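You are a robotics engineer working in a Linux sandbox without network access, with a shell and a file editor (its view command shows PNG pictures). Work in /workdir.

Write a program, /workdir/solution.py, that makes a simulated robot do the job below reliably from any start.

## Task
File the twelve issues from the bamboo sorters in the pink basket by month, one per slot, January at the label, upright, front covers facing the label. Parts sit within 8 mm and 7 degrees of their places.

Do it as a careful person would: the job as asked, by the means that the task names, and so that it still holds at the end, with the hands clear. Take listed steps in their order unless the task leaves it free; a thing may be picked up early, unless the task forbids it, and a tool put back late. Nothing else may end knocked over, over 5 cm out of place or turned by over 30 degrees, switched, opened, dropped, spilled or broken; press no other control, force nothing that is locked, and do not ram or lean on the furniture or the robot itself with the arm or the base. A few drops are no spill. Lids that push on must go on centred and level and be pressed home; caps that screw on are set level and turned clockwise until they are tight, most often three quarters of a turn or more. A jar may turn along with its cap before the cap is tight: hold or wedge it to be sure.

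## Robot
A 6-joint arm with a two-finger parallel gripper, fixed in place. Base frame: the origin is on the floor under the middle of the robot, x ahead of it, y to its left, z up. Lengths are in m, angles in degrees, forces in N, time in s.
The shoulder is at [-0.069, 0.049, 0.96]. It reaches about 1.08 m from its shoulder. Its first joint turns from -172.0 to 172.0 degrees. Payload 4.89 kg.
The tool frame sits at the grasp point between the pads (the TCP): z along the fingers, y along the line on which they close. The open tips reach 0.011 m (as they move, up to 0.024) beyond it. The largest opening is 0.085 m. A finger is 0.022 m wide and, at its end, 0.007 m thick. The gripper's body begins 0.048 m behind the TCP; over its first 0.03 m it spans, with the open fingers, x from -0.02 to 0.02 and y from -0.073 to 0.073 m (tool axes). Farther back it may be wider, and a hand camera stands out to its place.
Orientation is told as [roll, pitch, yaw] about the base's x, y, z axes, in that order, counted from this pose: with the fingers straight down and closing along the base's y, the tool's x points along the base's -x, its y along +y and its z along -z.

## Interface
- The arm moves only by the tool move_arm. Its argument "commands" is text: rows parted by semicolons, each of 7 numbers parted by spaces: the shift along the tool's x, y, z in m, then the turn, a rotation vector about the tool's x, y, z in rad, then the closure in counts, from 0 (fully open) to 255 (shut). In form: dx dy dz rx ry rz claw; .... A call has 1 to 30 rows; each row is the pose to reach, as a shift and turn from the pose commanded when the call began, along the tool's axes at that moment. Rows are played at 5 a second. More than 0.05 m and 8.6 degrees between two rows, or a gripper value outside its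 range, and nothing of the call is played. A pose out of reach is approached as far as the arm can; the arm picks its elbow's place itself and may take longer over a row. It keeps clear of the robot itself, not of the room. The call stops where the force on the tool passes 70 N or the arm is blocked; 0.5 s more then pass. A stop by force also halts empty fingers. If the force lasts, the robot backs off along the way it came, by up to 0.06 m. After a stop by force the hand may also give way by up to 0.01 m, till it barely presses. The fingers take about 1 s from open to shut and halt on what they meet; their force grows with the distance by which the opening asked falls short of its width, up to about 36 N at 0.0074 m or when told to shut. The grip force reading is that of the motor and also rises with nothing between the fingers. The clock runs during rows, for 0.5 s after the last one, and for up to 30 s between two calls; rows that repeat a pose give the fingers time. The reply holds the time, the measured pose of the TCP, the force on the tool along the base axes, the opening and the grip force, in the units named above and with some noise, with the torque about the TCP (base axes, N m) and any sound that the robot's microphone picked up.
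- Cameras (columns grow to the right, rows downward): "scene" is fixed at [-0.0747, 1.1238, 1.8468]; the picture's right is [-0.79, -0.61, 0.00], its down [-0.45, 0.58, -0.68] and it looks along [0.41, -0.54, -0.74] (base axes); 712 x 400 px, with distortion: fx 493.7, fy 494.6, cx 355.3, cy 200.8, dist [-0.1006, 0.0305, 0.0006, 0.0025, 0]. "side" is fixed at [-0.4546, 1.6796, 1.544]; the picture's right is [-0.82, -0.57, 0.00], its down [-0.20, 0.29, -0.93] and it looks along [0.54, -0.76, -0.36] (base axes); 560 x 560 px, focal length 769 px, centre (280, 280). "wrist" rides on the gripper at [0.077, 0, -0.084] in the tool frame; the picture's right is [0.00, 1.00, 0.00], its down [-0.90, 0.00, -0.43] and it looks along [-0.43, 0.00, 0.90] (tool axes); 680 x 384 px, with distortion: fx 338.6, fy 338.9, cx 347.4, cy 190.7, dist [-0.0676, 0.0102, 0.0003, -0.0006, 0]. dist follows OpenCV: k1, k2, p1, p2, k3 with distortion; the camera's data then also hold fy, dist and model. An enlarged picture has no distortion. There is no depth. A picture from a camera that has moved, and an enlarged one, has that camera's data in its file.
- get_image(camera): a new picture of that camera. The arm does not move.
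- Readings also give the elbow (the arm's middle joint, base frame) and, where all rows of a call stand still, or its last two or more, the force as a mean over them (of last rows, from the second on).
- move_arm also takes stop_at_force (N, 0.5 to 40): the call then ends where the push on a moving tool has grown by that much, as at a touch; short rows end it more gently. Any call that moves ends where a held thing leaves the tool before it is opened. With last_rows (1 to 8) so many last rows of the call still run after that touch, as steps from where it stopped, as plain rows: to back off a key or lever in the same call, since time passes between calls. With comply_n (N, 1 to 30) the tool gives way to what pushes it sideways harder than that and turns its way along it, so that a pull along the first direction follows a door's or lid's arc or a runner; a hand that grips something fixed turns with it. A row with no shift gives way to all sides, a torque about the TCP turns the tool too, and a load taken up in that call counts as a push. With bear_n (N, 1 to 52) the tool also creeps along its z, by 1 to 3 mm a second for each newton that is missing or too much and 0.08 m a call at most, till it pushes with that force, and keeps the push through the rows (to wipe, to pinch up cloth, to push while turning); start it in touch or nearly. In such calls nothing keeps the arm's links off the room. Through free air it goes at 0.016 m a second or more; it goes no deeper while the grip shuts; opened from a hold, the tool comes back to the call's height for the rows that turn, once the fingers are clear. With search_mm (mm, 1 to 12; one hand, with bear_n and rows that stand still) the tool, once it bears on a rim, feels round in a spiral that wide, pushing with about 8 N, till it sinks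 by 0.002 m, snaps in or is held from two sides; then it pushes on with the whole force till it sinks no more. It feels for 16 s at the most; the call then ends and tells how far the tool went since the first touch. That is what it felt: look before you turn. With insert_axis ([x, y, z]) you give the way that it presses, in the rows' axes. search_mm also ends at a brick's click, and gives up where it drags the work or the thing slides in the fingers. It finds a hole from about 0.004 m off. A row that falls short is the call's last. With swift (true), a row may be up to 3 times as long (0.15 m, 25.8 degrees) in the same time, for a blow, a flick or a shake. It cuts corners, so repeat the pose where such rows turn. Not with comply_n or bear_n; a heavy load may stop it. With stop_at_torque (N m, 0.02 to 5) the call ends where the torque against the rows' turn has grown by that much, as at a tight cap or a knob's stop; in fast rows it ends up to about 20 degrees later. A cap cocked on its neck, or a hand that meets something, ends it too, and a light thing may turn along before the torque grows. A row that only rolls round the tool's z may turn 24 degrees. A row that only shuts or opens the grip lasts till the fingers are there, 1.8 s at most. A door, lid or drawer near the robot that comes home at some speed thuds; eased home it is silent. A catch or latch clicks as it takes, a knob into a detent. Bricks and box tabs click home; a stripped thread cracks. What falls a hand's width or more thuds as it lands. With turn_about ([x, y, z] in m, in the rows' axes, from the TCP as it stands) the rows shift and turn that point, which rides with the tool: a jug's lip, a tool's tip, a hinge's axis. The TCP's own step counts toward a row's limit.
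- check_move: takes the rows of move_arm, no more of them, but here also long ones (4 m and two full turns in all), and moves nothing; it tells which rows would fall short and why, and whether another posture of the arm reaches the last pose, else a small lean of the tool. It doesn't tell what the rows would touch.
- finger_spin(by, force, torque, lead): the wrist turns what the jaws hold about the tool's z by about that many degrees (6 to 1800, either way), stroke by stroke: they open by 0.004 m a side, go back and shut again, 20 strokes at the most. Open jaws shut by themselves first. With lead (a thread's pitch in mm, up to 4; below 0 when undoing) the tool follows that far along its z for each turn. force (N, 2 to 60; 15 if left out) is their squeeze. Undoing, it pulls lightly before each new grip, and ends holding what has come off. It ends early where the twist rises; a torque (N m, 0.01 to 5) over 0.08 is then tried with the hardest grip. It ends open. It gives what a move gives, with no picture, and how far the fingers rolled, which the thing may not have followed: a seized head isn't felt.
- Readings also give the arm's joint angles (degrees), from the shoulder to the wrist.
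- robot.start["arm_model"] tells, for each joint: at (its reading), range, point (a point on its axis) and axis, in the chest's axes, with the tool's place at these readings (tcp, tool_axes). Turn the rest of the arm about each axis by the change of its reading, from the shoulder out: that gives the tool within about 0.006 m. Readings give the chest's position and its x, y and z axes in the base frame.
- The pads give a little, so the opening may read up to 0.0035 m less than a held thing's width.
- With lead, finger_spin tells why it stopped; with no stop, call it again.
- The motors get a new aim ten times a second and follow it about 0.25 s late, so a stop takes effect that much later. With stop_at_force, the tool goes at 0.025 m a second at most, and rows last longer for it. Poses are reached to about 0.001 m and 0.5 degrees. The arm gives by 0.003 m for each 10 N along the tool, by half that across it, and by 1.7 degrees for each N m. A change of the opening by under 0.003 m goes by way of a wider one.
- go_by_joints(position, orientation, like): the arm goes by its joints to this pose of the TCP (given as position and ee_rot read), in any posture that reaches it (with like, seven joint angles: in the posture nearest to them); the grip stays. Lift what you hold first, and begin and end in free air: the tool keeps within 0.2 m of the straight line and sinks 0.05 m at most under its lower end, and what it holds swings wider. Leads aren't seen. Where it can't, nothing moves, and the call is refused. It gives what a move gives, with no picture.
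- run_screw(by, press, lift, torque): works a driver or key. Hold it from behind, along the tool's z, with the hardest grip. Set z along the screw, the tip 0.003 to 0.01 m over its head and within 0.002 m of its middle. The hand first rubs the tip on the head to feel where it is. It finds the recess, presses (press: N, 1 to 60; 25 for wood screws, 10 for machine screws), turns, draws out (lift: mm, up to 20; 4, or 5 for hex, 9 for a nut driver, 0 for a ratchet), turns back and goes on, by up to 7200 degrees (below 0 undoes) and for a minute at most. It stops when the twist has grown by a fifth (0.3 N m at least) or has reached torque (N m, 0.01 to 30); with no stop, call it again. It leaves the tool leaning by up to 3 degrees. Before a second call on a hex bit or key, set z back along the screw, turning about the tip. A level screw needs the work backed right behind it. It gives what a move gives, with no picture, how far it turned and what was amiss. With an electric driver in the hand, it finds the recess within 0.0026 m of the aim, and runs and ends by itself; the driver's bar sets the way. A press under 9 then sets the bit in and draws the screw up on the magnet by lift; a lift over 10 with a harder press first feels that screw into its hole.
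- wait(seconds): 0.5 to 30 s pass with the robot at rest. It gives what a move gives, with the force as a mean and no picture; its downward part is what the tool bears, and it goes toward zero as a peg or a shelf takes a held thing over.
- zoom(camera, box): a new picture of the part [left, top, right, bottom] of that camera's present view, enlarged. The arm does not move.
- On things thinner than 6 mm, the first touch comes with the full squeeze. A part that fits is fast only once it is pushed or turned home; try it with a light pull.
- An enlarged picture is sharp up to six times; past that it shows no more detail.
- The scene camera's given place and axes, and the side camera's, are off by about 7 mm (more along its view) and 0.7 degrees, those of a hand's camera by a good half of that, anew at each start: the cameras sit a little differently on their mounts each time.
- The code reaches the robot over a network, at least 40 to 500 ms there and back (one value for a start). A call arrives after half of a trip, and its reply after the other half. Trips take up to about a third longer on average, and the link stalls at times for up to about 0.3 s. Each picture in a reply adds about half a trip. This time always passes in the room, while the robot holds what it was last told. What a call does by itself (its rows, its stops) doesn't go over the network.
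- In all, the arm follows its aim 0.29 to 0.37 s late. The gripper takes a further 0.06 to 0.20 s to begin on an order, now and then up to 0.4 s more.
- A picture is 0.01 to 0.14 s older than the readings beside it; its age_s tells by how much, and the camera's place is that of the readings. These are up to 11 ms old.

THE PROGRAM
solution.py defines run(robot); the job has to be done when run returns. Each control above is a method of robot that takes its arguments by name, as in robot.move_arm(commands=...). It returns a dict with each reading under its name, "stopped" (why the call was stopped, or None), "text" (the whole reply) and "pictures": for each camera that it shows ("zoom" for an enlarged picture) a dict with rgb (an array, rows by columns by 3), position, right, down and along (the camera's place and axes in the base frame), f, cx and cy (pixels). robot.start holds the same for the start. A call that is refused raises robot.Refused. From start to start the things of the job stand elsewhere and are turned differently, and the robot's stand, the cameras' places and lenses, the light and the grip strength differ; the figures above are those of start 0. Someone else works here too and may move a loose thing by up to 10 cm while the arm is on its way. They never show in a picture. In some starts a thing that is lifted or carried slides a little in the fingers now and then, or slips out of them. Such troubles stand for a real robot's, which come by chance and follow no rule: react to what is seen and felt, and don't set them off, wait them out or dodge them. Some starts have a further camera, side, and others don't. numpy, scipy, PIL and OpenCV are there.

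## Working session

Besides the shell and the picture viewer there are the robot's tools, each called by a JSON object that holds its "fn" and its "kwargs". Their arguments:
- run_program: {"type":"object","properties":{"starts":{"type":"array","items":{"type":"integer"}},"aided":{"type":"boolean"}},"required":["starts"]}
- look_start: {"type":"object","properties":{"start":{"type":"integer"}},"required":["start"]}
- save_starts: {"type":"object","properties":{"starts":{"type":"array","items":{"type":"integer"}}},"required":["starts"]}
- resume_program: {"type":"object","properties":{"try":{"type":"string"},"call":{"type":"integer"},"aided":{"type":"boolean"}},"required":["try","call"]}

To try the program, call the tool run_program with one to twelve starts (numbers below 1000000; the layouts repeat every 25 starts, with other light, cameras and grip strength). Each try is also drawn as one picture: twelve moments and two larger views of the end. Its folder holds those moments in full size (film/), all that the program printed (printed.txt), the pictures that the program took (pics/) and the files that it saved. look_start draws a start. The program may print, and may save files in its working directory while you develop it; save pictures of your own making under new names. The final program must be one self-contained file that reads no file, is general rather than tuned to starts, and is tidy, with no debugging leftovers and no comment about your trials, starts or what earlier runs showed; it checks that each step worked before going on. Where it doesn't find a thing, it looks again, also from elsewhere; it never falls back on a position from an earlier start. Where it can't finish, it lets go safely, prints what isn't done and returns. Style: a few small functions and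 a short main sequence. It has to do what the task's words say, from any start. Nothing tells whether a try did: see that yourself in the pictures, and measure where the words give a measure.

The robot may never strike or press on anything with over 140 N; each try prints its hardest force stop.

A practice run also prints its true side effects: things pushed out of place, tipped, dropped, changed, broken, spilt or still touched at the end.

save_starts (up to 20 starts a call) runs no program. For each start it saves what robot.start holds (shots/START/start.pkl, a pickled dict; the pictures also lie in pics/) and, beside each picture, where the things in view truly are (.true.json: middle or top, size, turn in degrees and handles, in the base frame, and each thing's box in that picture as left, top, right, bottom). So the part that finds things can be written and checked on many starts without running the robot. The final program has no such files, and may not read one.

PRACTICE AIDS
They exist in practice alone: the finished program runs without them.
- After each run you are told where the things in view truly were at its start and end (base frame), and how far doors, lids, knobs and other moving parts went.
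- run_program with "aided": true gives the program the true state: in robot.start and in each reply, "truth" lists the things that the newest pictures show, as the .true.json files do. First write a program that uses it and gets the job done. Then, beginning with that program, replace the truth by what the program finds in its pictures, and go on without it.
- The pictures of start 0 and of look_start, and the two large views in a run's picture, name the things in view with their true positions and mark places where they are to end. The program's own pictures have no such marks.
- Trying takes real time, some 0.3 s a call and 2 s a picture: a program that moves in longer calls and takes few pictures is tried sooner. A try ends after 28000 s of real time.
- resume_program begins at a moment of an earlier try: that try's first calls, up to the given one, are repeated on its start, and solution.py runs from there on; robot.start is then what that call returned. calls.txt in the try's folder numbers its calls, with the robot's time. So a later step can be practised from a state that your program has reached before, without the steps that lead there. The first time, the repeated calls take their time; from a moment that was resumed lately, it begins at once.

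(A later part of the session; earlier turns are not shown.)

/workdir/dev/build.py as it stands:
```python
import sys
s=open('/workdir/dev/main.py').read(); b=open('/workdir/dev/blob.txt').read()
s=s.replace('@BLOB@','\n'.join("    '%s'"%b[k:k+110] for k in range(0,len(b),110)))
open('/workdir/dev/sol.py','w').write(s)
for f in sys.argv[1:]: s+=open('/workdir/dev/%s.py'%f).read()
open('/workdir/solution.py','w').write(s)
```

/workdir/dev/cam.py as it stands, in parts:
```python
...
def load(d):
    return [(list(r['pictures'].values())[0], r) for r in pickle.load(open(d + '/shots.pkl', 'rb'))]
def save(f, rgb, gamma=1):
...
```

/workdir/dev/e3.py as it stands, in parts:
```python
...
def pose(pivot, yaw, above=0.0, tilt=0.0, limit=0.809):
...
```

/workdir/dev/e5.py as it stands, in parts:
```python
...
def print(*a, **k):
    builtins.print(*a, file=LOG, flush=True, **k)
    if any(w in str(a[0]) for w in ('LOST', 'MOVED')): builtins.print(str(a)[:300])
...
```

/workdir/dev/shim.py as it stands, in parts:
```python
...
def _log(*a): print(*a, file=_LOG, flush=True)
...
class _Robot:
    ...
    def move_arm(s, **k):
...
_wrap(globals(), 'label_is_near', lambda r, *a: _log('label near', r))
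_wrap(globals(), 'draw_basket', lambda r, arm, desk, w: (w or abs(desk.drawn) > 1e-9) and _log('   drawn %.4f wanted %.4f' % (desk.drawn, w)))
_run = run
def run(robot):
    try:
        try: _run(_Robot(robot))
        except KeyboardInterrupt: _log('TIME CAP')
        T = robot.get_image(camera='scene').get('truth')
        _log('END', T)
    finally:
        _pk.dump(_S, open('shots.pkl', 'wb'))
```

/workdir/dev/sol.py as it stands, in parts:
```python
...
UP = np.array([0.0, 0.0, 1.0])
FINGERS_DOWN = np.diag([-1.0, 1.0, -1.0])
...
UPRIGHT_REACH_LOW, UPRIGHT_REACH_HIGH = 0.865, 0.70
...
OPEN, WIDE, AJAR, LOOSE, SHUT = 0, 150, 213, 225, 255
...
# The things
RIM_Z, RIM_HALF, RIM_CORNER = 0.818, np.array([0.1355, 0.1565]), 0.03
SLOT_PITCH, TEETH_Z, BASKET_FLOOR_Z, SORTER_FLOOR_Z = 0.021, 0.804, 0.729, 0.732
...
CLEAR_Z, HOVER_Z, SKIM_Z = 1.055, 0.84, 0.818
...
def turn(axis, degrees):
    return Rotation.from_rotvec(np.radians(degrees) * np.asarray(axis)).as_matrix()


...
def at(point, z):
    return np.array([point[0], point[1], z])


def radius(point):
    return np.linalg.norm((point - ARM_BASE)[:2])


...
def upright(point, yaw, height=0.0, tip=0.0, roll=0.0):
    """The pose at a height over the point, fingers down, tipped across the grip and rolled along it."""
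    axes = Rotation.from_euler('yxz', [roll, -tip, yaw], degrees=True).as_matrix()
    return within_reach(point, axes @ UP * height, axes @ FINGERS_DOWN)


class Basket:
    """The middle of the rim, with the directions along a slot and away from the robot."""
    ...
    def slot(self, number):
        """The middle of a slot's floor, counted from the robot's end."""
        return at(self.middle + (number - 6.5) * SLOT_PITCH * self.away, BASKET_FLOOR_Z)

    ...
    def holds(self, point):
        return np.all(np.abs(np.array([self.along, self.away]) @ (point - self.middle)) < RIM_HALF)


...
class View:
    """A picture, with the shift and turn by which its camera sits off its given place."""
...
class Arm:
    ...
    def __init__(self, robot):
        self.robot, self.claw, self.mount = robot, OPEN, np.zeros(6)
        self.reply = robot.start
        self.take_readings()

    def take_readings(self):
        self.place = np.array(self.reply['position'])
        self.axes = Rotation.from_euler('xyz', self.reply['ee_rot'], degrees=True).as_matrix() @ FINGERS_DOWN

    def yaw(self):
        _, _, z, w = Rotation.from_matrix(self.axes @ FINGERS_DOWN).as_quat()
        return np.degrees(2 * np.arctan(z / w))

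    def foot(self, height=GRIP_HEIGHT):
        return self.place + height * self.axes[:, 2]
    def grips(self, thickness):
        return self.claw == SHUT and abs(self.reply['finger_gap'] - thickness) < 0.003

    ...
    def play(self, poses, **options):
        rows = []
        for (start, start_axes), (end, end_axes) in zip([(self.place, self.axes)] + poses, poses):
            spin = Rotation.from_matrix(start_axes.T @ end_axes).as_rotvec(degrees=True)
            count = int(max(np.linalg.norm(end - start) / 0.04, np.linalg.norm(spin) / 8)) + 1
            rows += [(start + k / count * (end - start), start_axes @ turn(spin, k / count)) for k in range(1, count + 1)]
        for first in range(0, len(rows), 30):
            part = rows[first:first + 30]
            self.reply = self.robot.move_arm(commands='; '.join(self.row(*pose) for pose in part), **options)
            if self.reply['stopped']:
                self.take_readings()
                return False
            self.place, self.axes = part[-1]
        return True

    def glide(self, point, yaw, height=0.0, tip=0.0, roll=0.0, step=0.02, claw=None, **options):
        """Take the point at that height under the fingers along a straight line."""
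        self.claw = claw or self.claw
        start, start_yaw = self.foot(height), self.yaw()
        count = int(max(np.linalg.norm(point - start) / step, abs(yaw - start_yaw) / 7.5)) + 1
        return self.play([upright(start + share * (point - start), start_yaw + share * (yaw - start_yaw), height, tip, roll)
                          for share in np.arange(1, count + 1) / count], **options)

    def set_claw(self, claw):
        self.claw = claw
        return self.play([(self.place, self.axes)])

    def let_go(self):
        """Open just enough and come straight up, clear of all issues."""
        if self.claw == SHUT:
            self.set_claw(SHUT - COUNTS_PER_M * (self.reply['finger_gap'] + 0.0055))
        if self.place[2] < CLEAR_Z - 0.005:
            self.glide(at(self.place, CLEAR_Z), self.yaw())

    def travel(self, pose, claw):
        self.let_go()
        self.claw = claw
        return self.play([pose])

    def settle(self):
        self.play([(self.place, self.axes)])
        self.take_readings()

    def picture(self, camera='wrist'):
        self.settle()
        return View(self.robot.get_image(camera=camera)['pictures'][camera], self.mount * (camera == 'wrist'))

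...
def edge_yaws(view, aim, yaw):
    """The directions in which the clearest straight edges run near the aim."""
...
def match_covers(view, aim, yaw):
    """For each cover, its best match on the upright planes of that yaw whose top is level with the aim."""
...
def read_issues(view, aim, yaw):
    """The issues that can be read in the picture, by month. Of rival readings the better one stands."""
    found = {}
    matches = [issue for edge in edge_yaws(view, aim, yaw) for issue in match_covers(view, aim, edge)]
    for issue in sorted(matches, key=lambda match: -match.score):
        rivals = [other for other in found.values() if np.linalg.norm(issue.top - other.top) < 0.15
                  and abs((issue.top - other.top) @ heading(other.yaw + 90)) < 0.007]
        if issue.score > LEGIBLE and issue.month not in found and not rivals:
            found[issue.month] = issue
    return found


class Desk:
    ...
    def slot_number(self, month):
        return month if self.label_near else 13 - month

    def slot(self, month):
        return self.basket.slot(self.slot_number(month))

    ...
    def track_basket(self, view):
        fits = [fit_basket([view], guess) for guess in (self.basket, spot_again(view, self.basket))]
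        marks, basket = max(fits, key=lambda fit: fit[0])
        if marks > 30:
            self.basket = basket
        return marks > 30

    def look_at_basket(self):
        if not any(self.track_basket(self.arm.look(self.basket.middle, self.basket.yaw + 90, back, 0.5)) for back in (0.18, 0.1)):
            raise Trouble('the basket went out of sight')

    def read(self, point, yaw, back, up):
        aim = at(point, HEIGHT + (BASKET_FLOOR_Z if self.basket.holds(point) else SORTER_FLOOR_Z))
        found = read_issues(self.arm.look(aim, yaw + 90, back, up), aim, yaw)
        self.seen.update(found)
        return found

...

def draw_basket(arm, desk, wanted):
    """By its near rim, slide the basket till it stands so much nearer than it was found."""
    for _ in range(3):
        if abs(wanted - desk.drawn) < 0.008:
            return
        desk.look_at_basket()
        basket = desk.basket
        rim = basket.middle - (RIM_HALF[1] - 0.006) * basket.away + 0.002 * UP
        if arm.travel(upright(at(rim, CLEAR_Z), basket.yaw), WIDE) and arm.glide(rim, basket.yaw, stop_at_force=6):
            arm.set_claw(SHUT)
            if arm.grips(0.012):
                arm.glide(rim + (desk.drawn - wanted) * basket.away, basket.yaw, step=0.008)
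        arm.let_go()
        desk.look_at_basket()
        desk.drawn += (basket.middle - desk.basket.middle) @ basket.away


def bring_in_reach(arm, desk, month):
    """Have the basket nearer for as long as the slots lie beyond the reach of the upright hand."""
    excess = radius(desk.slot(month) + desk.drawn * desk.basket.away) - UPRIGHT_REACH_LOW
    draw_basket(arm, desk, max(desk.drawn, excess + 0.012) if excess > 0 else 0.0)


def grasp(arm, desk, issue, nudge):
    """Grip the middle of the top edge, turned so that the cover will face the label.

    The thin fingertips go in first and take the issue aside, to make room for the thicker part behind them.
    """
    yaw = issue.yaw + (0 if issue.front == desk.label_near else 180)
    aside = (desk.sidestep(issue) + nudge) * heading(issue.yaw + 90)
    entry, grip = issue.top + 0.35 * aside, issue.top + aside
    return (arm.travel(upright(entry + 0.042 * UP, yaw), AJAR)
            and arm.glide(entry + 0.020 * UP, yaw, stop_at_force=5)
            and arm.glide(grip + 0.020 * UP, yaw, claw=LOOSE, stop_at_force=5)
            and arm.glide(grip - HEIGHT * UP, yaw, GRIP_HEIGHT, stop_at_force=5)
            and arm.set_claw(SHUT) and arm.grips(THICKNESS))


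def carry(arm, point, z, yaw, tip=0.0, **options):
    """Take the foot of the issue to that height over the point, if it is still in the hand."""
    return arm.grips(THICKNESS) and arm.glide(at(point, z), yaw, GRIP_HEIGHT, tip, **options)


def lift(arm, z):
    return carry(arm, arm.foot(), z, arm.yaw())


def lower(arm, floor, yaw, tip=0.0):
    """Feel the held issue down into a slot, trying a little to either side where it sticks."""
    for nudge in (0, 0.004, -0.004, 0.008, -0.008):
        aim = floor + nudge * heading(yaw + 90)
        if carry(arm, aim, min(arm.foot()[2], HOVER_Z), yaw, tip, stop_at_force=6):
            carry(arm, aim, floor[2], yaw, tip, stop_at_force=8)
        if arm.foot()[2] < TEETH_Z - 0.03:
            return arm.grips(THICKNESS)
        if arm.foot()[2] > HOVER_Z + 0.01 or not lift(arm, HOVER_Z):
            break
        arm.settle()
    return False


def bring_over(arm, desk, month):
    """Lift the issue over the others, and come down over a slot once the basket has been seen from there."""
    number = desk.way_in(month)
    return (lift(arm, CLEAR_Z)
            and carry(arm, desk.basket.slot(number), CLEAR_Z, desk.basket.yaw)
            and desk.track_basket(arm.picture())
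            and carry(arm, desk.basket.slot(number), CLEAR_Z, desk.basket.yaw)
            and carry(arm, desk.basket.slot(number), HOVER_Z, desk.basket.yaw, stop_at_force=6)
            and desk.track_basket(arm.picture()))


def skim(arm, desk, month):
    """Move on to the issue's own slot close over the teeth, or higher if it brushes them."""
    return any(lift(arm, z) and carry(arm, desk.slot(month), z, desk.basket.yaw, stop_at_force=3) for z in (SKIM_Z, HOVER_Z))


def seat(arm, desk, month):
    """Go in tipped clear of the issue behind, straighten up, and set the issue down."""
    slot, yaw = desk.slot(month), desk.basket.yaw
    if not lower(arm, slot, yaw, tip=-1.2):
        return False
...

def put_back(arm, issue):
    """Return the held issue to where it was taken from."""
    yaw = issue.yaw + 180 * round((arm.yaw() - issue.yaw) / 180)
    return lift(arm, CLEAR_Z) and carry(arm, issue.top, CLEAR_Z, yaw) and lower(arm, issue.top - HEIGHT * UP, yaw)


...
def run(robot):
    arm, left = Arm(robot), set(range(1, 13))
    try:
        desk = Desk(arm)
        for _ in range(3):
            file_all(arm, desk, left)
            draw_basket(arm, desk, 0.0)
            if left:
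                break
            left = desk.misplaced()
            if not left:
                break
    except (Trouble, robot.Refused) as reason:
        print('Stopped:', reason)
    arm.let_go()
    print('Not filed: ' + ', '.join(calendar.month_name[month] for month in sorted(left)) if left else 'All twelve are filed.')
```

```bash
cd /workdir && cat > solution.py <<'EOF'
def run(robot):
    def go(rows, **k):
        o = robot.move_arm(commands='; '.join('%.4f %.4f %.4f 0 0 0 0' % tuple(r) for r in rows), **k)
        print(o['position'], o['ee_rot'], o['stopped'], [l for l in o['text'].split('\n') if 'reach' in l or 'command' in l or 'short' in l], list(o))
    go([(0, 0.04 * k / 2, -0.04 * k / 2) for k in range(1, 13)])
    go([(0, 0.04 * k / 2, -0.04 * k / 2) for k in range(1, 7)])
    go([(0, 0, 0)])
    go([(0, -0.04 * k / 2, 0.04 * k / 2) for k in range(1, 7)])
    go([(0, -0.04 * k / 2, 0.04 * k / 2) for k in range(1, 13)])
EOF
```

```text
(no output)
```

{"fn": "run_program", "kwargs": {"starts": [0], "aided": true}}

```text
start 0: the program ran to its end; ended at 10 s after 5 calls; force stops 0; side effects: none; picture: runs/014_start0/film.png
truly, at the start (base frame, m): slotted basket middle [0.552, 0.54, 0.769], turned -42.0 degrees; monthly issue middle [0.234, 0.66, 0.87], turned -41.0 degrees; monthly issue middle [0.258, 0.683, 0.87], turned -41.0 degrees; monthly issue middle [0.281, 0.709, 0.87], turned 139.0 degrees; monthly issue middle [0.301, 0.736, 0.87], turned 139.0 degrees; monthly issue middle [0.328, 0.758, 0.87], turned -41.0 degrees; monthly issue middle [0.348, 0.786, 0.87], turned -41.0 degrees; monthly issue middle [0.628, 0.243, 0.87], turned -49.0 degrees; monthly issue middle [0.654, 0.265, 0.87], turned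 -49.0 degrees; monthly issue middle [0.684, 0.283, 0.87], turned 131.0 degrees; monthly issue middle [0.709, 0.306, 0.87], turned -49.0 degrees; monthly issue middle [0.735, 0.328, 0.87], turned -49.0 degrees; monthly issue middle [0.759, 0.352, 0.87], turned -49.0 degrees
truly, at the end (base frame, m): slotted basket middle [0.552, 0.54, 0.769], turned -42.0 degrees; monthly issue middle [0.234, 0.66, 0.87], turned -41.0 degrees; monthly issue middle [0.258, 0.683, 0.87], turned -41.0 degrees; monthly issue middle [0.281, 0.709, 0.87], turned 139.0 degrees; monthly issue middle [0.301, 0.736, 0.87], turned 139.0 degrees; monthly issue middle [0.328, 0.758, 0.87], turned -41.0 degrees; monthly issue middle [0.348, 0.786, 0.87], turned -41.0 degrees; monthly issue middle [0.628, 0.243, 0.87], turned -49.0 degrees; monthly issue middle [0.654, 0.265, 0.87], turned -49.0 degrees; monthly issue middle [0.684, 0.283, 0.87], turned 131.0 degrees; monthly issue middle [0.709, 0.306, 0.87], turned -49.0 degrees; monthly issue middle [0.735, 0.328, 0.87], turned -49.0 degrees; monthly issue middle [0.759, 0.352, 0.87], turned -49.0 degrees
[0.0782, 0.6643, 1.2954] [0.1, -0.1, 0.0] None [] ['stopped', 'text', 'time', 'position', 'ee_rot', 'contact_force', 'wrist_torque', 'finger_gap', 'grip_force', 'joint angles', 'elbow', "joints allow a turn about the tool's z of", 'chest position', 'chest axes', 'truth', 'pictures']
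[0.0791, 0.6787, 1.3084] [0.2, 0.0, 0.0] None ['out of reach, approached as far as the arm can: row 1 (row 1: joint 3 at its end (1 is at the shoulder); short by 0.009 m and 0.0 degrees)'] ['stopped', 'text', 'time', 'position', 'ee_rot', 'contact_force', 'wrist_torque', 'finger_gap', 'grip_force', 'joint angles', 'elbow', 'out of reach, approached as far as the arm can', "joints allow a turn about the tool's z of", 'chest position', 'chest axes', 'truth', 'pictures']
[0.0792, 0.6784, 1.3083] [0.1, 0.0, 0.0] None [] ['stopped', 'text', 'time', 'position', 'ee_rot', 'contact_force', 'mean force', 'wrist_torque', 'finger_gap', 'grip_force', 'joint angles', 'elbow', "joints allow a turn about the tool's z of", 'chest position', 'chest axes', 'truth', 'pictures']
[0.0777, 0.5599, 1.1898] [0.0, 0.0, 0.0] None [] ['stopped', 'text', 'time', 'position', 'ee_rot', 'contact_force', 'wrist_torque', 'finger_gap', 'grip_force', 'joint angles', 'elbow', "joints allow a turn about the tool's z of", 'chest position', 'chest axes', 'truth', 'pictures']
[0.0785, 0.3791, 1.0079] [0.0, 0.0, 0.0] None ["out of reach, approached as far as the arm can: row 10 (row 10: the arm would meet the robot's body; short by 0.026 m and 0.0 degrees)"] ['stopped', 'text', 'time', 'position', 'ee_rot', 'contact_force', 'wrist_torque', 'finger_gap', 'grip_force', 'joint angles', 'elbow', 'out of reach, approached as far as the arm can', "joints allow a turn about the tool's z of", 'chest position', 'chest axes', 'truth', 'pictures']
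```

```bash
cd /workdir && python3 - <<'EOF'
s=open('dev/main.py').read()
def rep(a,b):
    global s
    assert s.count(a)==1,(s.count(a),a)
    s=s.replace(a,b)
rep('''        self.reply = robot.start
        self.take_readings()

    def take_readings(self):
        self.place = np.array(self.reply['position'])
        self.axes = Rotation.from_euler('xyz', self.reply['ee_rot'], degrees=True).as_matrix() @ FINGERS_DOWN
''','''        self.reply = robot.start
        self.place, self.axes = self.measured()

    def measured(self):
        return np.array(self.reply['position']), Rotation.from_euler('xyz', self.reply['ee_rot'], degrees=True).as_matrix() @ FINGERS_DOWN

    def reckon(self, place, axes):
        """Rows count from the commanded pose. The readings scatter about it, so they only correct it slowly."""
        read_place, read_axes = self.measured()
        twist = Rotation.from_matrix(axes.T @ read_axes).as_rotvec(degrees=True)
        self.place, self.axes = place + 0.25 * np.clip(read_place - place, -0.002, 0.002), axes @ turn(np.clip(twist, -0.4, 0.4), 0.25)
''')
rep('''            if self.reply['stopped']:
                self.take_readings()
                return False
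            self.place, self.axes = part[-1]
''','''            if self.reply['stopped'] or 'out of reach' in self.reply['text']:
                self.place, self.axes = self.measured()
                return False
            self.reckon(*part[-1])
''')
rep('''    def settle(self):
        self.play([(self.place, self.axes)])
        self.take_readings()

    def picture(self, camera='wrist'):
        self.settle()
''','''    def picture(self, camera='wrist'):
        self.set_claw(self.claw)
''')
rep("        arm.settle()\n","        arm.place, arm.axes = arm.measured()\n")
rep('''    matches = [issue for edge in edge_yaws(view, aim, yaw) for issue in match_covers(view, aim, edge)]
    for issue in sorted(matches, key=lambda match: -match.score):
''','''    matches = [issue for edge in (yaw, *edge_yaws(view, aim, yaw)) for issue in match_covers(view, aim, edge)]
    for step in (1.2, 0.6):
        best = max(matches, key=lambda match: match.score)
        matches += [issue for edge in (best.yaw - step, best.yaw + step) for issue in match_covers(view, aim, edge)]
    for issue in sorted(matches, key=lambda match: -match.score):
''')
rep('''        if marks > 30:
            self.basket = basket
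        return marks > 30
''','''        if marks < 28:
            return False
        shift = basket.middle - self.basket.middle
        self.seen.update({month: issue._replace(top=issue.top + shift) for month, issue in self.seen.items() if self.basket.holds(issue.top)})
        self.basket = basket
        return True
''')
a=s.index("def draw_basket"); b=s.index("def grasp")
s=s[:a]+'''def draw_basket(arm, desk, distance):
    """Slide the basket so much nearer by its near rim, and see how far it came."""
    desk.look_at_basket()
    basket = desk.basket
    rim = basket.middle - (RIM_HALF[1] - RIM_WIDTH / 2) * basket.away + 0.002 * UP
    gripped = (arm.travel(upright(at(rim, CLEAR_Z), basket.yaw), WIDE) and arm.glide(rim, basket.yaw, stop_at_force=6)
               and arm.set_claw(SHUT) and arm.grips(RIM_WIDTH))
    if gripped:
        arm.glide(rim - distance * basket.away, basket.yaw, step=0.008)
    desk.look_at_basket()
    desk.drawn += gripped * (basket.middle - desk.basket.middle) @ basket.away


def bring_in_reach(arm, desk, number):
    """Have the basket nearer if the slot lies beyond the reach of the upright hand, and back in its place if not."""
    for _ in range(4):
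        excess = radius(desk.basket.slot(number) + desk.drawn * desk.basket.away) - UPRIGHT_REACH_LOW
        distance = max(0.0, excess + 0.012 - desk.drawn) if excess > 0 else -desk.drawn
        if abs(distance) > 0.008:
            draw_basket(arm, desk, distance)


'''+s[b:]
rep("RIM_Z, RIM_HALF, RIM_CORNER = 0.818, np.array([0.1355, 0.1565]), 0.03","RIM_Z, RIM_HALF, RIM_CORNER, RIM_WIDTH = 0.818, np.array([0.1355, 0.1565]), 0.03, 0.012")
rep('''    return (lift(arm, CLEAR_Z)
            and carry(arm, desk.basket.slot(number), CLEAR_Z, desk.basket.yaw)
            and desk.track_basket(arm.picture())
            and carry(arm, desk.basket.slot(number), CLEAR_Z, desk.basket.yaw)
            and carry(arm, desk.basket.slot(number), HOVER_Z, desk.basket.yaw, stop_at_force=6)
            and desk.track_basket(arm.picture()))
''','''    if not (lift(arm, CLEAR_Z) and carry(arm, desk.basket.slot(number), CLEAR_Z, desk.basket.yaw)):
        return False
    desk.track_basket(arm.picture())
    return (carry(arm, desk.basket.slot(number), CLEAR_Z, desk.basket.yaw)
            and carry(arm, desk.basket.slot(number), HOVER_Z, desk.basket.yaw, stop_at_force=6))
''')
rep('''    """Move on to the issue's own slot close over the teeth, or higher if it brushes them."""
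    return any(lift(arm, z) and carry(arm, desk.slot(month), z, desk.basket.yaw, stop_at_force=3) for z in (SKIM_Z, HOVER_Z))
''','''    """Move on to the issue's own slot close over the teeth, or higher if it brushes them."""
    for z in (SKIM_Z, HOVER_Z):
        if lift(arm, z):
            desk.track_basket(arm.picture())
            if carry(arm, desk.slot(month), z, desk.basket.yaw, stop_at_force=3):
                return True
    return False
''')
rep('''            put_back(arm, issue)
        arm.let_go()
''','''            put_back(arm, issue)
        arm.let_go()
        if desk.basket.holds(arm.place) and not desk.track_basket(arm.picture()):
            desk.look_at_basket()
''')
rep("        bring_in_reach(arm, desk, month)\n","        bring_in_reach(arm, desk, desk.slot_number(month))\n")
rep("            draw_basket(arm, desk, 0.0)\n            if left:","            bring_in_reach(arm, desk, 1)\n            if left:")
open('dev/main.py','w').write(s)

s=open('dev/shim.py').read()
rep("lambda r, arm, desk, w: (w or abs(desk.drawn) > 1e-9) and _log(","lambda r, arm, desk, w: _log(")
rep("        _pk.dump(_S, open('shots.pkl', 'wb'))","        for o in _S:\n            for p in o['pictures'].values(): p['rgb'] = cv2.imencode('.jpg', p['rgb'], [1, 96])[1]\n        _pk.dump(_S, open('shots.pkl', 'wb'))")
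open('dev/shim.py','w').write(s)
s=open('dev/cam.py').read()
rep("    return [(list(r['pictures'].values())[0], r) for r in pickle.load(open(d + '/shots.pkl', 'rb'))]","    S = [(list(r['pictures'].values())[0], r) for r in pickle.load(open(d + '/shots.pkl', 'rb'))]\n    for p, r in S:\n        if p['rgb'].ndim < 3: p['rgb'] = cv2.imdecode(p['rgb'], 1)\n    return S")
open('dev/cam.py','w').write(s)
EOF
python3 dev/build.py shim && python3 - <<'EOF'
import sys,time; sys.path.insert(0,'dev')
from cam import load
from sol import *
import cProfile,pstats
S=[(p,r) for p,r in load('runs/010_start7') if 'read' in r]
for p,r in S[-7:-3]:
    v=View(p,r['mount']); point,yaw,back,up=r['read']; b=Basket(*r['basket'])
    aim=at(point,1.004 if b.holds(point) else 1.007); t=time.time(); f=read_issues(v,aim,yaw)
    print(r['tag'],back,{m:(round(float(i.score),2),round(float(i.yaw),1)) for m,i in f.items()},round(time.time()-t,1))
cProfile.run('read_issues(v,aim,yaw)','/tmp/p'); pstats.Stats('/tmp/p').sort_stats('tottime').print_stats(6)
EOF
```

```text
230 0.125 {2: (0.83, -49.8)} 3.8
247 0.125 {5: (0.85, -44.3), 6: (0.82, -44.3), 3: (0.82, -44.3), 4: (0.81, -44.9), 2: (0.77, -44.9)} 3.9
250 0.125 {1: (0.83, -44.3)} 3.9
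267 0.125 {5: (0.86, -44.2), 2: (0.84, -44.8), 4: (0.83, -44.7), 1: (0.82, -44.2), 3: (0.82, -44.7)} 4.2
Tue Dec 22 01:04:44 2026    /tmp/p

         36577 function calls in 4.186 seconds

   Ordered by: internal time
   List reduced from 166 to 6 due to restriction <6>

   ncalls  tottime  percall  cumtime  percall filename:lineno(function)
      148    1.683    0.011    2.169    0.015 /workdir/dev/sol.py:153(project)
        8    0.669    0.084    0.669    0.084 {built-in method numpy._core._multiarray_umath.c_einsum}
       32    0.407    0.013    0.407    0.013 {built-in method scipy.ndimage._nd_image.correlate1d}
      200    0.364    0.002    3.977    0.020 /workdir/dev/sol.py:381(match_covers)
      444    0.278    0.001    0.327    0.001 /workdir/dev/sol.py:157(<genexpr>)
```

{"fn": "run_program", "kwargs": {"starts": [100,101,102,103,104,105,106,107,108,109,110,111], "aided": true}}

```text
start 100: the program ran to its end; ended at 1103 s after 447 calls; force stops 0; side effects: none; picture: runs/015_start100/film.png
truly, at the start (base frame, m): slotted basket middle [0.552, 0.54, 0.769], turned -42.0 degrees; monthly issue middle [0.234, 0.66, 0.87], turned -41.0 degrees; monthly issue middle [0.258, 0.683, 0.87], turned -41.0 degrees; monthly issue middle [0.281, 0.709, 0.87], turned 139.0 degrees; monthly issue middle [0.301, 0.736, 0.87], turned 139.0 degrees; monthly issue middle [0.328, 0.758, 0.87], turned -41.0 degrees; monthly issue middle [0.348, 0.786, 0.87], turned -41.0 degrees; monthly issue middle [0.628, 0.243, 0.87], turned -49.0 degrees; monthly issue middle [0.654, 0.265, 0.87], turned -49.0 degrees; monthly issue middle [0.684, 0.283, 0.87], turned 131.0 degrees; monthly issue middle [0.709, 0.306, 0.87], turned -49.0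 degrees; monthly issue middle [0.735, 0.328, 0.87], turned -49.0 degrees; monthly issue middle [0.759, 0.352, 0.87], turned -49.0 degrees
truly, at the end (base frame, m): slotted basket middle [0.552, 0.54, 0.769], turned -42.0 degrees; monthly issue middle [0.56, 0.551, 0.866], turned -42.0 degrees; monthly issue middle [0.49, 0.473, 0.866], turned -42.0 degrees; monthly issue middle [0.616, 0.614, 0.866], turned -42.0 degrees; monthly issue middle [0.517, 0.504, 0.867], turned -42.0 degrees; monthly issue middle [0.587, 0.583, 0.866], turned -42.0 degrees; monthly issue middle [0.533, 0.518, 0.867], turned -42.0 degrees; monthly issue middle [0.602, 0.597, 0.866], turned -42.0 degrees; monthly issue middle [0.475, 0.453, 0.866], turned -42.0 degrees; monthly issue middle [0.544, 0.533, 0.866], turned -42.0 degrees; monthly issue middle [0.631, 0.629, 0.866], turned -42.0 degrees; monthly issue middle [0.502, 0.489, 0.867], turned -42.0 degrees; monthly issue middle [0.576, 0.565, 0.866], turned -42.0 degrees
truly, parts that move: front half of issue eighteen turns from 0 (shut) to 178 (open) degrees: -0 at the start, -0 to -0 on the way, -0 at the end; parcel scale tare button slides from 0 (shut) to 2 (open) mm: -0 at the start, -0 to -0 on the way, -0 at the end
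All twelve are filed.

start 101: the program ran to its end; ended at 995 s after 412 calls; force stops 0; side effects: none; picture: runs/015_start101/film.png
truly, at the start (base frame, m): slotted basket middle [0.598, 0.541, 0.769], turned -48.0 degrees; monthly issue middle [0.312, 0.653, 0.87], turned -40.0 degrees; monthly issue middle [0.337, 0.677, 0.87], turned -40.0 degrees; monthly issue middle [0.358, 0.703, 0.87], turned 140.0 degrees; monthly issue middle [0.378, 0.731, 0.87], turned 140.0 degrees; monthly issue middle [0.405, 0.753, 0.87], turned -40.0 degrees; monthly issue middle [0.424, 0.781, 0.87], turned -40.0 degrees; monthly issue middle [0.72, 0.252, 0.87], turned -36.0 degrees; monthly issue middle [0.74, 0.279, 0.87], turned -36.0 degrees; monthly issue middle [0.764, 0.303, 0.87], turned 144.0 degrees; monthly issue middle [0.784, 0.331, 0.87], turned -36.0 degrees; monthly issue middle [0.804, 0.359, 0.87], turned -36.0 degrees; monthly issue middle [0.821, 0.388, 0.87], turned -36.0 degrees
truly, at the end (base frame, m): slotted basket middle [0.596, 0.54, 0.769], turned -48.0 degrees; monthly issue middle [0.607, 0.548, 0.866], turned -48.0 degrees; monthly issue middle [0.527, 0.481, 0.866], turned -48.0 degrees; monthly issue middle [0.668, 0.605, 0.867], turned -48.0 degrees; monthly issue middle [0.558, 0.51, 0.866], turned -48.0 degrees; monthly issue middle [0.638, 0.577, 0.866], turned -48.0 degrees; monthly issue middle [0.573, 0.522, 0.867], turned -48.0 degrees; monthly issue middle [0.653, 0.592, 0.866], turned -48.0 degrees; monthly issue middle [0.51, 0.467, 0.867], turned -48.0 degrees; monthly issue middle [0.59, 0.536, 0.866], turned -48.0 degrees; monthly issue middle [0.684, 0.62, 0.866], turned -48.0 degrees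; monthly issue middle [0.542, 0.495, 0.867], turned -48.0 degrees; monthly issue middle [0.622, 0.563, 0.867], turned -48.0 degrees
truly, parts that move: front half of issue eighteen turns from 0 (shut) to 178 (open) degrees: -0 at the start, -0 to -0 on the way, -0 at the end; parcel scale tare button slides from 0 (shut) to 2 (open) mm: -0 at the start, -0 to -0 on the way, -0 at the end
All twelve are filed.

start 102: the program ran to its end; ended at 963 s after 388 calls; force stops 0; side effects: none; picture: runs/015_start102/film.png
truly, at the start (base frame, m): slotted basket middle [0.54, 0.514, 0.769], turned -46.0 degrees; monthly issue middle [0.256, 0.636, 0.87], turned -50.0 degrees; monthly issue middle [0.284, 0.655, 0.87], turned -50.0 degrees; monthly issue middle [0.31, 0.677, 0.87], turned 130.0 degrees; monthly issue middle [0.334, 0.702, 0.87], turned 130.0 degrees; monthly issue middle [0.363, 0.719, 0.87], turned -50.0 degrees; monthly issue middle [0.387, 0.743, 0.87], turned -50.0 degrees; monthly issue middle [0.674, 0.219, 0.87], turned -43.0 degrees; monthly issue middle [0.697, 0.244, 0.87], turned -43.0 degrees; monthly issue middle [0.724, 0.265, 0.87], turned 137.0 degrees; monthly issue middle [0.747, 0.29, 0.87], turned -43.0 degrees; monthly issue middle [0.77, 0.315, 0.87], turned -43.0 degrees; monthly issue middle [0.791, 0.342, 0.87], turned -43.0 degrees; bamboo sorter middle [0.325, 0.691, 0.757], turned -50.0 degrees
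truly, at the end (base frame, m): slotted basket middle [0.54, 0.514, 0.769], turned -46.0 degrees; monthly issue middle [0.551, 0.523, 0.866], turned -46.0 degrees; monthly issue middle [0.473, 0.452, 0.866], turned -46.0 degrees; monthly issue middle [0.61, 0.581, 0.866], turned -46.0 degrees; monthly issue middle [0.503, 0.481, 0.866], turned -46.0 degrees; monthly issue middle [0.578, 0.555, 0.866], turned -46.0 degrees; monthly issue middle [0.518, 0.496, 0.866], turned -46.0 degrees; monthly issue middle [0.595, 0.568, 0.866], turned -46.0 degrees; monthly issue middle [0.459, 0.436, 0.867], turned -46.0 degrees; monthly issue middle [0.534, 0.509, 0.867], turned -46.0 degrees; monthly issue middle [0.624, 0.597, 0.867], turned -46.0 degrees; monthly issue middle [0.49, 0.465, 0.866], turned -46.0 degrees; monthly issue middle [0.561, 0.537, 0.866], turned -46.0 degrees
truly, parts that move: parcel scale tare button slides from 0 (shut) to 2 (open) mm: -0 at the start, -0 to -0 on the way, -0 at the end; front half of issue eighteen turns from 0 (shut) to 178 (open) degrees: -0 at the start, -0 to -0 on the way, -0 at the end
All twelve are filed.

start 103: the program ran to its end; ended at 1022 s after 457 calls; force stops 0; side effects: none; picture: runs/015_start103/film.png
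truly, at the start (base frame, m): slotted basket middle [0.605, 0.478, 0.769], turned -46.0 degrees; monthly issue middle [0.303, 0.593, 0.87], turned -50.0 degrees; monthly issue middle [0.331, 0.613, 0.87], turned -50.0 degrees; monthly issue middle [0.357, 0.634, 0.87], turned 130.0 degrees; monthly issue middle [0.381, 0.658, 0.87], turned 130.0 degrees; monthly issue middle [0.411, 0.676, 0.87], turned -50.0 degrees; monthly issue middle [0.435, 0.7, 0.87], turned -50.0 degrees; monthly issue middle [0.702, 0.177, 0.87], turned -39.0 degrees; monthly issue middle [0.724, 0.203, 0.87], turned -39.0 degrees; monthly issue middle [0.75, 0.225, 0.87], turned 141.0 degrees; monthly issue middle [0.771, 0.252, 0.87], turned -39.0 degrees; monthly issue middle [0.793, 0.278, 0.87], turned -39.0 degrees; monthly issue middle [0.812, 0.306, 0.87], turned -39.0 degrees
truly, at the end (base frame, m): slotted basket middle [0.605, 0.478, 0.769], turned -46.0 degrees; monthly issue middle [0.616, 0.486, 0.867], turned -46.0 degrees; monthly issue middle [0.54, 0.414, 0.867], turned -46.0 degrees; monthly issue middle [0.676, 0.546, 0.866], turned -46.0 degrees; monthly issue middle [0.569, 0.444, 0.866], turned -46.0 degrees; monthly issue middle [0.642, 0.515, 0.866], turned -46.0 degrees; monthly issue middle [0.585, 0.457, 0.867], turned -46.0 degrees; monthly issue middle [0.661, 0.529, 0.867], turned -46.0 degrees; monthly issue middle [0.522, 0.397, 0.866], turned -46.0 degrees; monthly issue middle [0.601, 0.471, 0.867], turned -46.0 degrees; monthly issue middle [0.693, 0.559, 0.866], turned -46.0 degrees; monthly issue middle [0.556, 0.428, 0.866], turned -46.0 degrees; monthly issue middle [0.632, 0.501, 0.866], turned -46.0 degrees
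truly, parts that move: front half of issue eighteen turns from 0 (shut) to 178 (open) degrees: -0 at the start, -0 to -0 on the way, -0 at the end; parcel scale tare button slides from 0 (shut) to 2 (open) mm: -0 at the start, -0 to -0 on the way, -0 at the end
All twelve are filed.

start 104: the program ran to its end; ended at 1097 s after 460 calls; force stops 0; side effects: none; picture: runs/015_start104/film.png
truly, at the start (base frame, m): slotted basket middle [0.664, 0.527, 0.769], turned -46.0 degrees; monthly issue middle [0.349, 0.615, 0.87], turned -45.0 degrees; monthly issue middle [0.375, 0.637, 0.87], turned -45.0 degrees; monthly issue middle [0.399, 0.661, 0.87], turned 135.0 degrees; monthly issue middle [0.421, 0.687, 0.87], turned 135.0 degrees; monthly issue middle [0.45, 0.706, 0.87], turned -45.0 degrees; monthly issue middle [0.472, 0.733, 0.87], turned -45.0 degrees; monthly issue middle [0.761, 0.209, 0.87], turned -35.0 degrees; monthly issue middle [0.781, 0.237, 0.87], turned -35.0 degrees; monthly issue middle [0.805, 0.261, 0.87], turned 145.0 degrees; monthly issue middle [0.825, 0.289, 0.87], turned -35.0 degrees; monthly issue middle [0.844, 0.317, 0.87], turned -35.0 degrees; monthly issue middle [0.861, 0.347, 0.87], turned -35.0 degrees
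truly, at the end (base frame, m): slotted basket middle [0.662, 0.522, 0.769], turned -46.0 degrees; monthly issue middle [0.672, 0.531, 0.866], turned -46.0 degrees; monthly issue middle [0.592, 0.455, 0.867], turned -46.0 degrees; monthly issue middle [0.73, 0.592, 0.867], turned -46.0 degrees; monthly issue middle [0.627, 0.488, 0.866], turned -46.0 degrees; monthly issue middle [0.702, 0.562, 0.866], turned -46.0 degrees; monthly issue middle [0.642, 0.501, 0.867], turned -46.0 degrees; monthly issue middle [0.716, 0.576, 0.867], turned -46.0 degrees; monthly issue middle [0.582, 0.444, 0.866], turned -46.0 degrees; monthly issue middle [0.656, 0.519, 0.866], turned -46.0 degrees; monthly issue middle [0.746, 0.606, 0.867], turned -46.0 degrees; monthly issue middle [0.609, 0.471, 0.866], turned -45.0 degrees; monthly issue middle [0.688, 0.545, 0.866], turned -45.0 degrees
truly, parts that move: parcel scale tare button slides from 0 (shut) to 2 (open) mm: -0 at the start, -0 to -0 on the way, -0 at the end; front half of issue eighteen turns from 0 (shut) to 178 (open) degrees: -0 at the start, -0 to -0 on the way, -0 at the end
All twelve are filed.

start 105: the program ran to its end; ended at 923 s after 388 calls; force stops 0; side effects: none; picture: runs/015_start105/film.png
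truly, at the start (base frame, m): slotted basket middle [0.443, 0.552, 0.769], turned -50.0 degrees; monthly issue middle [0.162, 0.66, 0.87], turned -42.0 degrees; monthly issue middle [0.187, 0.683, 0.87], turned -42.0 degrees; monthly issue middle [0.21, 0.708, 0.87], turned 138.0 degrees; monthly issue middle [0.231, 0.735, 0.87], turned 138.0 degrees; monthly issue middle [0.258, 0.756, 0.87], turned -42.0 degrees; monthly issue middle [0.279, 0.783, 0.87], turned -42.0 degrees; monthly issue middle [0.589, 0.231, 0.87], turned -40.0 degrees; monthly issue middle [0.611, 0.258, 0.87], turned -40.0 degrees; monthly issue middle [0.637, 0.28, 0.87], turned 140.0 degrees; monthly issue middle [0.659, 0.306, 0.87], turned -40.0 degrees; monthly issue middle [0.681, 0.332, 0.87], turned -40.0 degrees; monthly issue middle [0.701, 0.36, 0.87], turned -40.0 degrees; bamboo sorter middle [0.644, 0.292, 0.757], turned -40.0 degrees
truly, at the end (base frame, m): slotted basket middle [0.443, 0.552, 0.769], turned -50.0 degrees; monthly issue middle [0.452, 0.561, 0.867], turned -50.0 degrees; monthly issue middle [0.372, 0.493, 0.867], turned -50.0 degrees; monthly issue middle [0.514, 0.614, 0.866], turned -50.0 degrees; monthly issue middle [0.403, 0.523, 0.867], turned -50.0 degrees; monthly issue middle [0.486, 0.588, 0.866], turned -50.0 degrees; monthly issue middle [0.422, 0.533, 0.866], turned -50.0 degrees; monthly issue middle [0.502, 0.602, 0.866], turned -50.0 degrees; monthly issue middle [0.356, 0.48, 0.867], turned -50.0 degrees; monthly issue middle [0.436, 0.55, 0.866], turned -50.0 degrees; monthly issue middle [0.535, 0.627, 0.866], turned -50.0 degrees; monthly issue middle [0.388, 0.508, 0.867], turned -50.0 degrees; monthly issue middle [0.469, 0.576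, 0.866], turned -50.0 degrees
truly, parts that move: front half of issue eighteen turns from 0 (shut) to 178 (open) degrees: -0 at the start, -0 to -0 on the way, -0 at the end; parcel scale tare button slides from 0 (shut) to 2 (open) mm: -0 at the start, -0 to -0 on the way, -0 at the end
All twelve are filed.

start 106: the program ran to its end; ended at 859 s after 388 calls; force stops 0; side effects: none; picture: runs/015_start106/film.png
truly, at the start (base frame, m): slotted basket middle [0.583, 0.526, 0.769], turned -48.0 degrees; monthly issue middle [0.309, 0.655, 0.87], turned -36.0 degrees; monthly issue middle [0.331, 0.681, 0.87], turned -36.0 degrees; monthly issue middle [0.351, 0.709, 0.87], turned 144.0 degrees; monthly issue middle [0.369, 0.738, 0.87], turned 144.0 degrees; monthly issue middle [0.393, 0.762, 0.87], turned -36.0 degrees; monthly issue middle [0.411, 0.792, 0.87], turned -36.0 degrees; monthly issue middle [0.692, 0.246, 0.87], turned -45.0 degrees; monthly issue middle [0.716, 0.27, 0.87], turned -45.0 degrees; monthly issue middle [0.744, 0.29, 0.87], turned 135.0 degrees; monthly issue middle [0.768, 0.314, 0.87], turned -45.0 degrees; monthly issue middle [0.792, 0.338, 0.87], turned -45.0 degrees; monthly issue middle [0.814, 0.364, 0.87], turned -45.0 degrees
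truly, at the end (base frame, m): slotted basket middle [0.583, 0.526, 0.769], turned -48.0 degrees; monthly issue middle [0.592, 0.536, 0.867], turned -48.0 degrees; monthly issue middle [0.514, 0.466, 0.867], turned -48.0 degrees; monthly issue middle [0.653, 0.594, 0.867], turned -48.0 degrees; monthly issue middle [0.545, 0.495, 0.866], turned -48.0 degrees; monthly issue middle [0.623, 0.564, 0.867], turned -48.0 degrees; monthly issue middle [0.559, 0.506, 0.866], turned -48.0 degrees; monthly issue middle [0.64, 0.577, 0.866], turned -48.0 degrees; monthly issue middle [0.497, 0.45, 0.866], turned -48.0 degrees; monthly issue middle [0.572, 0.519, 0.867], turned -48.0 degrees; monthly issue middle [0.668, 0.604, 0.866], turned -48.0 degrees; monthly issue middle [0.53, 0.479, 0.866], turned -48.0 degrees; monthly issue middle [0.609, 0.55, 0.866], turned -48.0 degrees
truly, parts that move: front half of issue eighteen turns from 0 (shut) to 178 (open) degrees: -0 at the start, -0 to -0 on the way, -0 at the end; parcel scale tare button slides from 0 (shut) to 2 (open) mm: -0 at the start, -0 to -0 on the way, -0 at the end
All twelve are filed.

start 107: the program ran to its end; ended at 858 s after 389 calls; force stops 0; side effects: none; picture: runs/015_start107/film.png
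truly, at the start (base frame, m): slotted basket middle [0.483, 0.512, 0.769], turned -44.0 degrees; monthly issue middle [0.201, 0.622, 0.87], turned -49.0 degrees; monthly issue middle [0.229, 0.642, 0.87], turned -49.0 degrees; monthly issue middle [0.254, 0.664, 0.87], turned 131.0 degrees; monthly issue middle [0.278, 0.689, 0.87], turned 131.0 degrees; monthly issue middle [0.308, 0.706, 0.87], turned -49.0 degrees; monthly issue middle [0.332, 0.731, 0.87], turned -49.0 degrees; monthly issue middle [0.58, 0.239, 0.87], turned -44.0 degrees; monthly issue middle [0.604, 0.263, 0.87], turned -44.0 degrees; monthly issue middle [0.632, 0.284, 0.87], turned 136.0 degrees; monthly issue middle [0.655, 0.308, 0.87], turned -44.0 degrees; monthly issue middle [0.679, 0.332, 0.87], turned -44.0 degrees; monthly issue middle [0.701, 0.359, 0.87], turned -44.0 degrees; bamboo sorter middle [0.639, 0.295, 0.757], turned -44.0 degrees
truly, at the end (base frame, m): slotted basket middle [0.483, 0.512, 0.769], turned -44.0 degrees; monthly issue middle [0.493, 0.521, 0.867], turned -44.0 degrees; monthly issue middle [0.419, 0.447, 0.866], turned -44.0 degrees; monthly issue middle [0.552, 0.581, 0.867], turned -44.0 degrees; monthly issue middle [0.448, 0.472, 0.866], turned -44.0 degrees; monthly issue middle [0.522, 0.553, 0.866], turned -44.0 degrees; monthly issue middle [0.464, 0.493, 0.866], turned -44.0 degrees; monthly issue middle [0.537, 0.566, 0.867], turned -44.0 degrees; monthly issue middle [0.403, 0.431, 0.867], turned -44.0 degrees; monthly issue middle [0.478, 0.506, 0.867], turned -44.0 degrees; monthly issue middle [0.568, 0.596, 0.866], turned -44.0 degrees; monthly issue middle [0.435, 0.461, 0.866], turned -44.0 degrees; monthly issue middle [0.506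, 0.537, 0.867], turned -44.0 degrees
truly, parts that move: parcel scale tare button slides from 0 (shut) to 2 (open) mm: -0 at the start, -0 to -0 on the way, -0 at the end; front half of issue eighteen turns from 0 (shut) to 178 (open) degrees: -0 at the start, -0 to -0 on the way, -0 at the end
All twelve are filed.

start 108: the program ran to its end; ended at 1082 s after 474 calls; force stops 0; side effects: none; picture: runs/015_start108/film.png
truly, at the start (base frame, m): slotted basket middle [0.57, 0.599, 0.769], turned -43.0 degrees; monthly issue middle [0.278, 0.686, 0.87], turned -45.0 degrees; monthly issue middle [0.304, 0.708, 0.87], turned -45.0 degrees; monthly issue middle [0.328, 0.732, 0.87], turned 135.0 degrees; monthly issue middle [0.35, 0.758, 0.87], turned 135.0 degrees; monthly issue middle [0.379, 0.778, 0.87], turned -45.0 degrees; monthly issue middle [0.401, 0.804, 0.87], turned -45.0 degrees; monthly issue middle [0.663, 0.318, 0.87], turned -65.0 degrees; monthly issue middle [0.694, 0.333, 0.87], turned -65.0 degrees; monthly issue middle [0.728, 0.342, 0.87], turned 115.0 degrees; monthly issue middle [0.758, 0.356, 0.87], turned -65.0 degrees; monthly issue middle [0.789, 0.371, 0.87], turned -65.0 degrees; monthly issue middle [0.818, 0.388, 0.87], turned -65.0 degrees; bamboo sorter middle [0.738, 0.35, 0.757], turned -65.0 degrees
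truly, at the end (base frame, m): slotted basket middle [0.638, 0.645, 0.769], turned -43.0 degrees; monthly issue middle [0.647, 0.655, 0.867], turned -43.0 degrees; monthly issue middle [0.575, 0.578, 0.867], turned -43.0 degrees; monthly issue middle [0.699, 0.717, 0.866], turned -43.0 degrees; monthly issue middle [0.603, 0.61, 0.866], turned -43.0 degrees; monthly issue middle [0.672, 0.684, 0.866], turned -43.0 degrees; monthly issue middle [0.618, 0.623, 0.867], turned -43.0 degrees; monthly issue middle [0.689, 0.703, 0.866], turned -43.0 degrees; monthly issue middle [0.56, 0.564, 0.866], turned -43.0 degrees; monthly issue middle [0.632, 0.641, 0.866], turned -43.0 degrees; monthly issue middle [0.72, 0.731, 0.866], turned -43.0 degrees; monthly issue middle [0.591, 0.593, 0.866], turned -43.0 degrees; monthly issue middle [0.661, 0.671, 0.866], turned -43.0 degrees
truly, parts that move: front half of issue eighteen turns from 0 (shut) to 178 (open) degrees: -0 at the start, -0 to -0 on the way, -0 at the end; parcel scale tare button slides from 0 (shut) to 2 (open) mm: -0 at the start, -0 to -0 on the way, -0 at the end
All twelve are filed.

start 109: the program ran to its end; ended at 1046 s after 482 calls; force stops 0; side effects: none; picture: runs/015_start109/film.png
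truly, at the start (base frame, m): slotted basket middle [0.61, 0.499, 0.769], turned -47.0 degrees; monthly issue middle [0.349, 0.615, 0.87], turned -45.0 degrees; monthly issue middle [0.375, 0.637, 0.87], turned -45.0 degrees; monthly issue middle [0.399, 0.661, 0.87], turned 135.0 degrees; monthly issue middle [0.421, 0.687, 0.87], turned 135.0 degrees; monthly issue middle [0.449, 0.707, 0.87], turned -45.0 degrees; monthly issue middle [0.471, 0.733, 0.87], turned -45.0 degrees; monthly issue middle [0.733, 0.236, 0.87], turned -49.0 degrees; monthly issue middle [0.759, 0.258, 0.87], turned -49.0 degrees; monthly issue middle [0.788, 0.275, 0.87], turned 131.0 degrees; monthly issue middle [0.814, 0.298, 0.87], turned -49.0 degrees; monthly issue middle [0.84, 0.32, 0.87], turned -49.0 degrees; monthly issue middle [0.864, 0.344, 0.87], turned -49.0 degrees
truly, at the end (base frame, m): slotted basket middle [0.61, 0.499, 0.769], turned -47.0 degrees; monthly issue middle [0.619, 0.508, 0.867], turned -47.0 degrees; monthly issue middle [0.543, 0.437, 0.866], turned -47.0 degrees; monthly issue middle [0.68, 0.565, 0.867], turned -47.0 degrees; monthly issue middle [0.572, 0.467, 0.866], turned -47.0 degrees; monthly issue middle [0.651, 0.537, 0.866], turned -47.0 degrees; monthly issue middle [0.589, 0.48, 0.866], turned -47.0 degrees; monthly issue middle [0.666, 0.551, 0.866], turned -47.0 degrees; monthly issue middle [0.527, 0.422, 0.866], turned -47.0 degrees; monthly issue middle [0.604, 0.494, 0.866], turned -47.0 degrees; monthly issue middle [0.697, 0.577, 0.867], turned -47.0 degrees; monthly issue middle [0.557, 0.451, 0.867], turned -47.0 degrees; monthly issue middle [0.634, 0.522, 0.867], turned -47.0 degrees
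truly, parts that move: front half of issue eighteen turns from 0 (shut) to 178 (open) degrees: -0 at the start, -0 to -0 on the way, -0 at the end; parcel scale tare button slides from 0 (shut) to 2 (open) mm: -0 at the start, -0 to -0 on the way, -0 at the end
All twelve are filed.

start 110: the program ran to its end; ended at 1040 s after 412 calls; force stops 0; side effects: none; picture: runs/015_start110/film.png
truly, at the start (base frame, m): slotted basket middle [0.545, 0.577, 0.769], turned -37.0 degrees; monthly issue middle [0.228, 0.662, 0.87], turned -45.0 degrees; monthly issue middle [0.254, 0.684, 0.87], turned -45.0 degrees; monthly issue middle [0.278, 0.708, 0.87], turned 135.0 degrees; monthly issue middle [0.3, 0.734, 0.87], turned 135.0 degrees; monthly issue middle [0.328, 0.754, 0.87], turned -45.0 degrees; monthly issue middle [0.35, 0.78, 0.87], turned -45.0 degrees; monthly issue middle [0.648, 0.258, 0.87], turned -43.0 degrees; monthly issue middle [0.671, 0.283, 0.87], turned -43.0 degrees; monthly issue middle [0.698, 0.304, 0.87], turned 137.0 degrees; monthly issue middle [0.721, 0.329, 0.87], turned -43.0 degrees; monthly issue middle [0.744, 0.354, 0.87], turned -43.0 degrees; monthly issue middle [0.765, 0.381, 0.87], turned -43.0 degrees
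truly, at the end (base frame, m): slotted basket middle [0.541, 0.574, 0.769], turned -36.0 degrees; monthly issue middle [0.548, 0.586, 0.866], turned -36.0 degrees; monthly issue middle [0.485, 0.502, 0.866], turned -36.0 degrees; monthly issue middle [0.6, 0.652, 0.866], turned -36.0 degrees; monthly issue middle [0.513, 0.534, 0.866], turned -36.0 degrees; monthly issue middle [0.572, 0.62, 0.867], turned -36.0 degrees; monthly issue middle [0.522, 0.551, 0.867], turned -36.0 degrees; monthly issue middle [0.583, 0.634, 0.866], turned -36.0 degrees; monthly issue middle [0.472, 0.481, 0.866], turned -36.0 degrees; monthly issue middle [0.537, 0.568, 0.866], turned -36.0 degrees; monthly issue middle [0.609, 0.671, 0.866], turned -36.0 degrees; monthly issue middle [0.498, 0.518, 0.867], turned -36.0 degrees; monthly issue middle [0.558, 0.6, 0.866], turned -36.0 degrees
truly, parts that move: front half of issue eighteen turns from 0 (shut) to 178 (open) degrees: -0 at the start, -0 to -0 on the way, -0 at the end; parcel scale tare button slides from 0 (shut) to 2 (open) mm: -0 at the start, -0 to -0 on the way, -0 at the end
All twelve are filed.

start 111: the program ran to its end; ended at 964 s after 414 calls; force stops 0; side effects: none; picture: runs/015_start111/film.png
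truly, at the start (base frame, m): slotted basket middle [0.508, 0.569, 0.769], turned -42.0 degrees; monthly issue middle [0.201, 0.694, 0.87], turned -39.0 degrees; monthly issue middle [0.225, 0.719, 0.87], turned -39.0 degrees; monthly issue middle [0.246, 0.745, 0.87], turned 141.0 degrees; monthly issue middle [0.265, 0.773, 0.87], turned 141.0 degrees; monthly issue middle [0.291, 0.796, 0.87], turned -39.0 degrees; monthly issue middle [0.311, 0.824, 0.87], turned -39.0 degrees; monthly issue middle [0.608, 0.278, 0.87], turned -43.0 degrees; monthly issue middle [0.632, 0.303, 0.87], turned -43.0 degrees; monthly issue middle [0.659, 0.324, 0.87], turned 137.0 degrees; monthly issue middle [0.683, 0.349, 0.87], turned -43.0 degrees; monthly issue middle [0.706, 0.373, 0.87], turned -43.0 degrees; monthly issue middle [0.727, 0.4, 0.87], turned -43.0 degrees; bamboo sorter middle [0.259, 0.761, 0.757], turned -39.0 degrees
truly, at the end (base frame, m): slotted basket middle [0.508, 0.569, 0.769], turned -42.0 degrees; monthly issue middle [0.517, 0.579, 0.867], turned -42.0 degrees; monthly issue middle [0.447, 0.501, 0.867], turned -42.0 degrees; monthly issue middle [0.571, 0.643, 0.867], turned -42.0 degrees; monthly issue middle [0.473, 0.535, 0.866], turned -42.0 degrees; monthly issue middle [0.546, 0.61, 0.866], turned -42.0 degrees; monthly issue middle [0.49, 0.547, 0.866], turned -42.0 degrees; monthly issue middle [0.557, 0.627, 0.867], turned -42.0 degrees; monthly issue middle [0.431, 0.482, 0.866], turned -42.0 degrees; monthly issue middle [0.502, 0.565, 0.866], turned -42.0 degrees; monthly issue middle [0.587, 0.658, 0.867], turned -42.0 degrees; monthly issue middle [0.461, 0.515, 0.867], turned -42.0 degrees; monthly issue middle [0.531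, 0.595, 0.866], turned -42.0 degrees
truly, parts that move: front half of issue eighteen turns from 0 (shut) to 178 (open) degrees: -0 at the start, -0 to -0 on the way, -0 at the end; parcel scale tare button slides from 0 (shut) to 2 (open) mm: -0 at the start, -0 to -0 on the way, -0 at the end
All twelve are filed.
```

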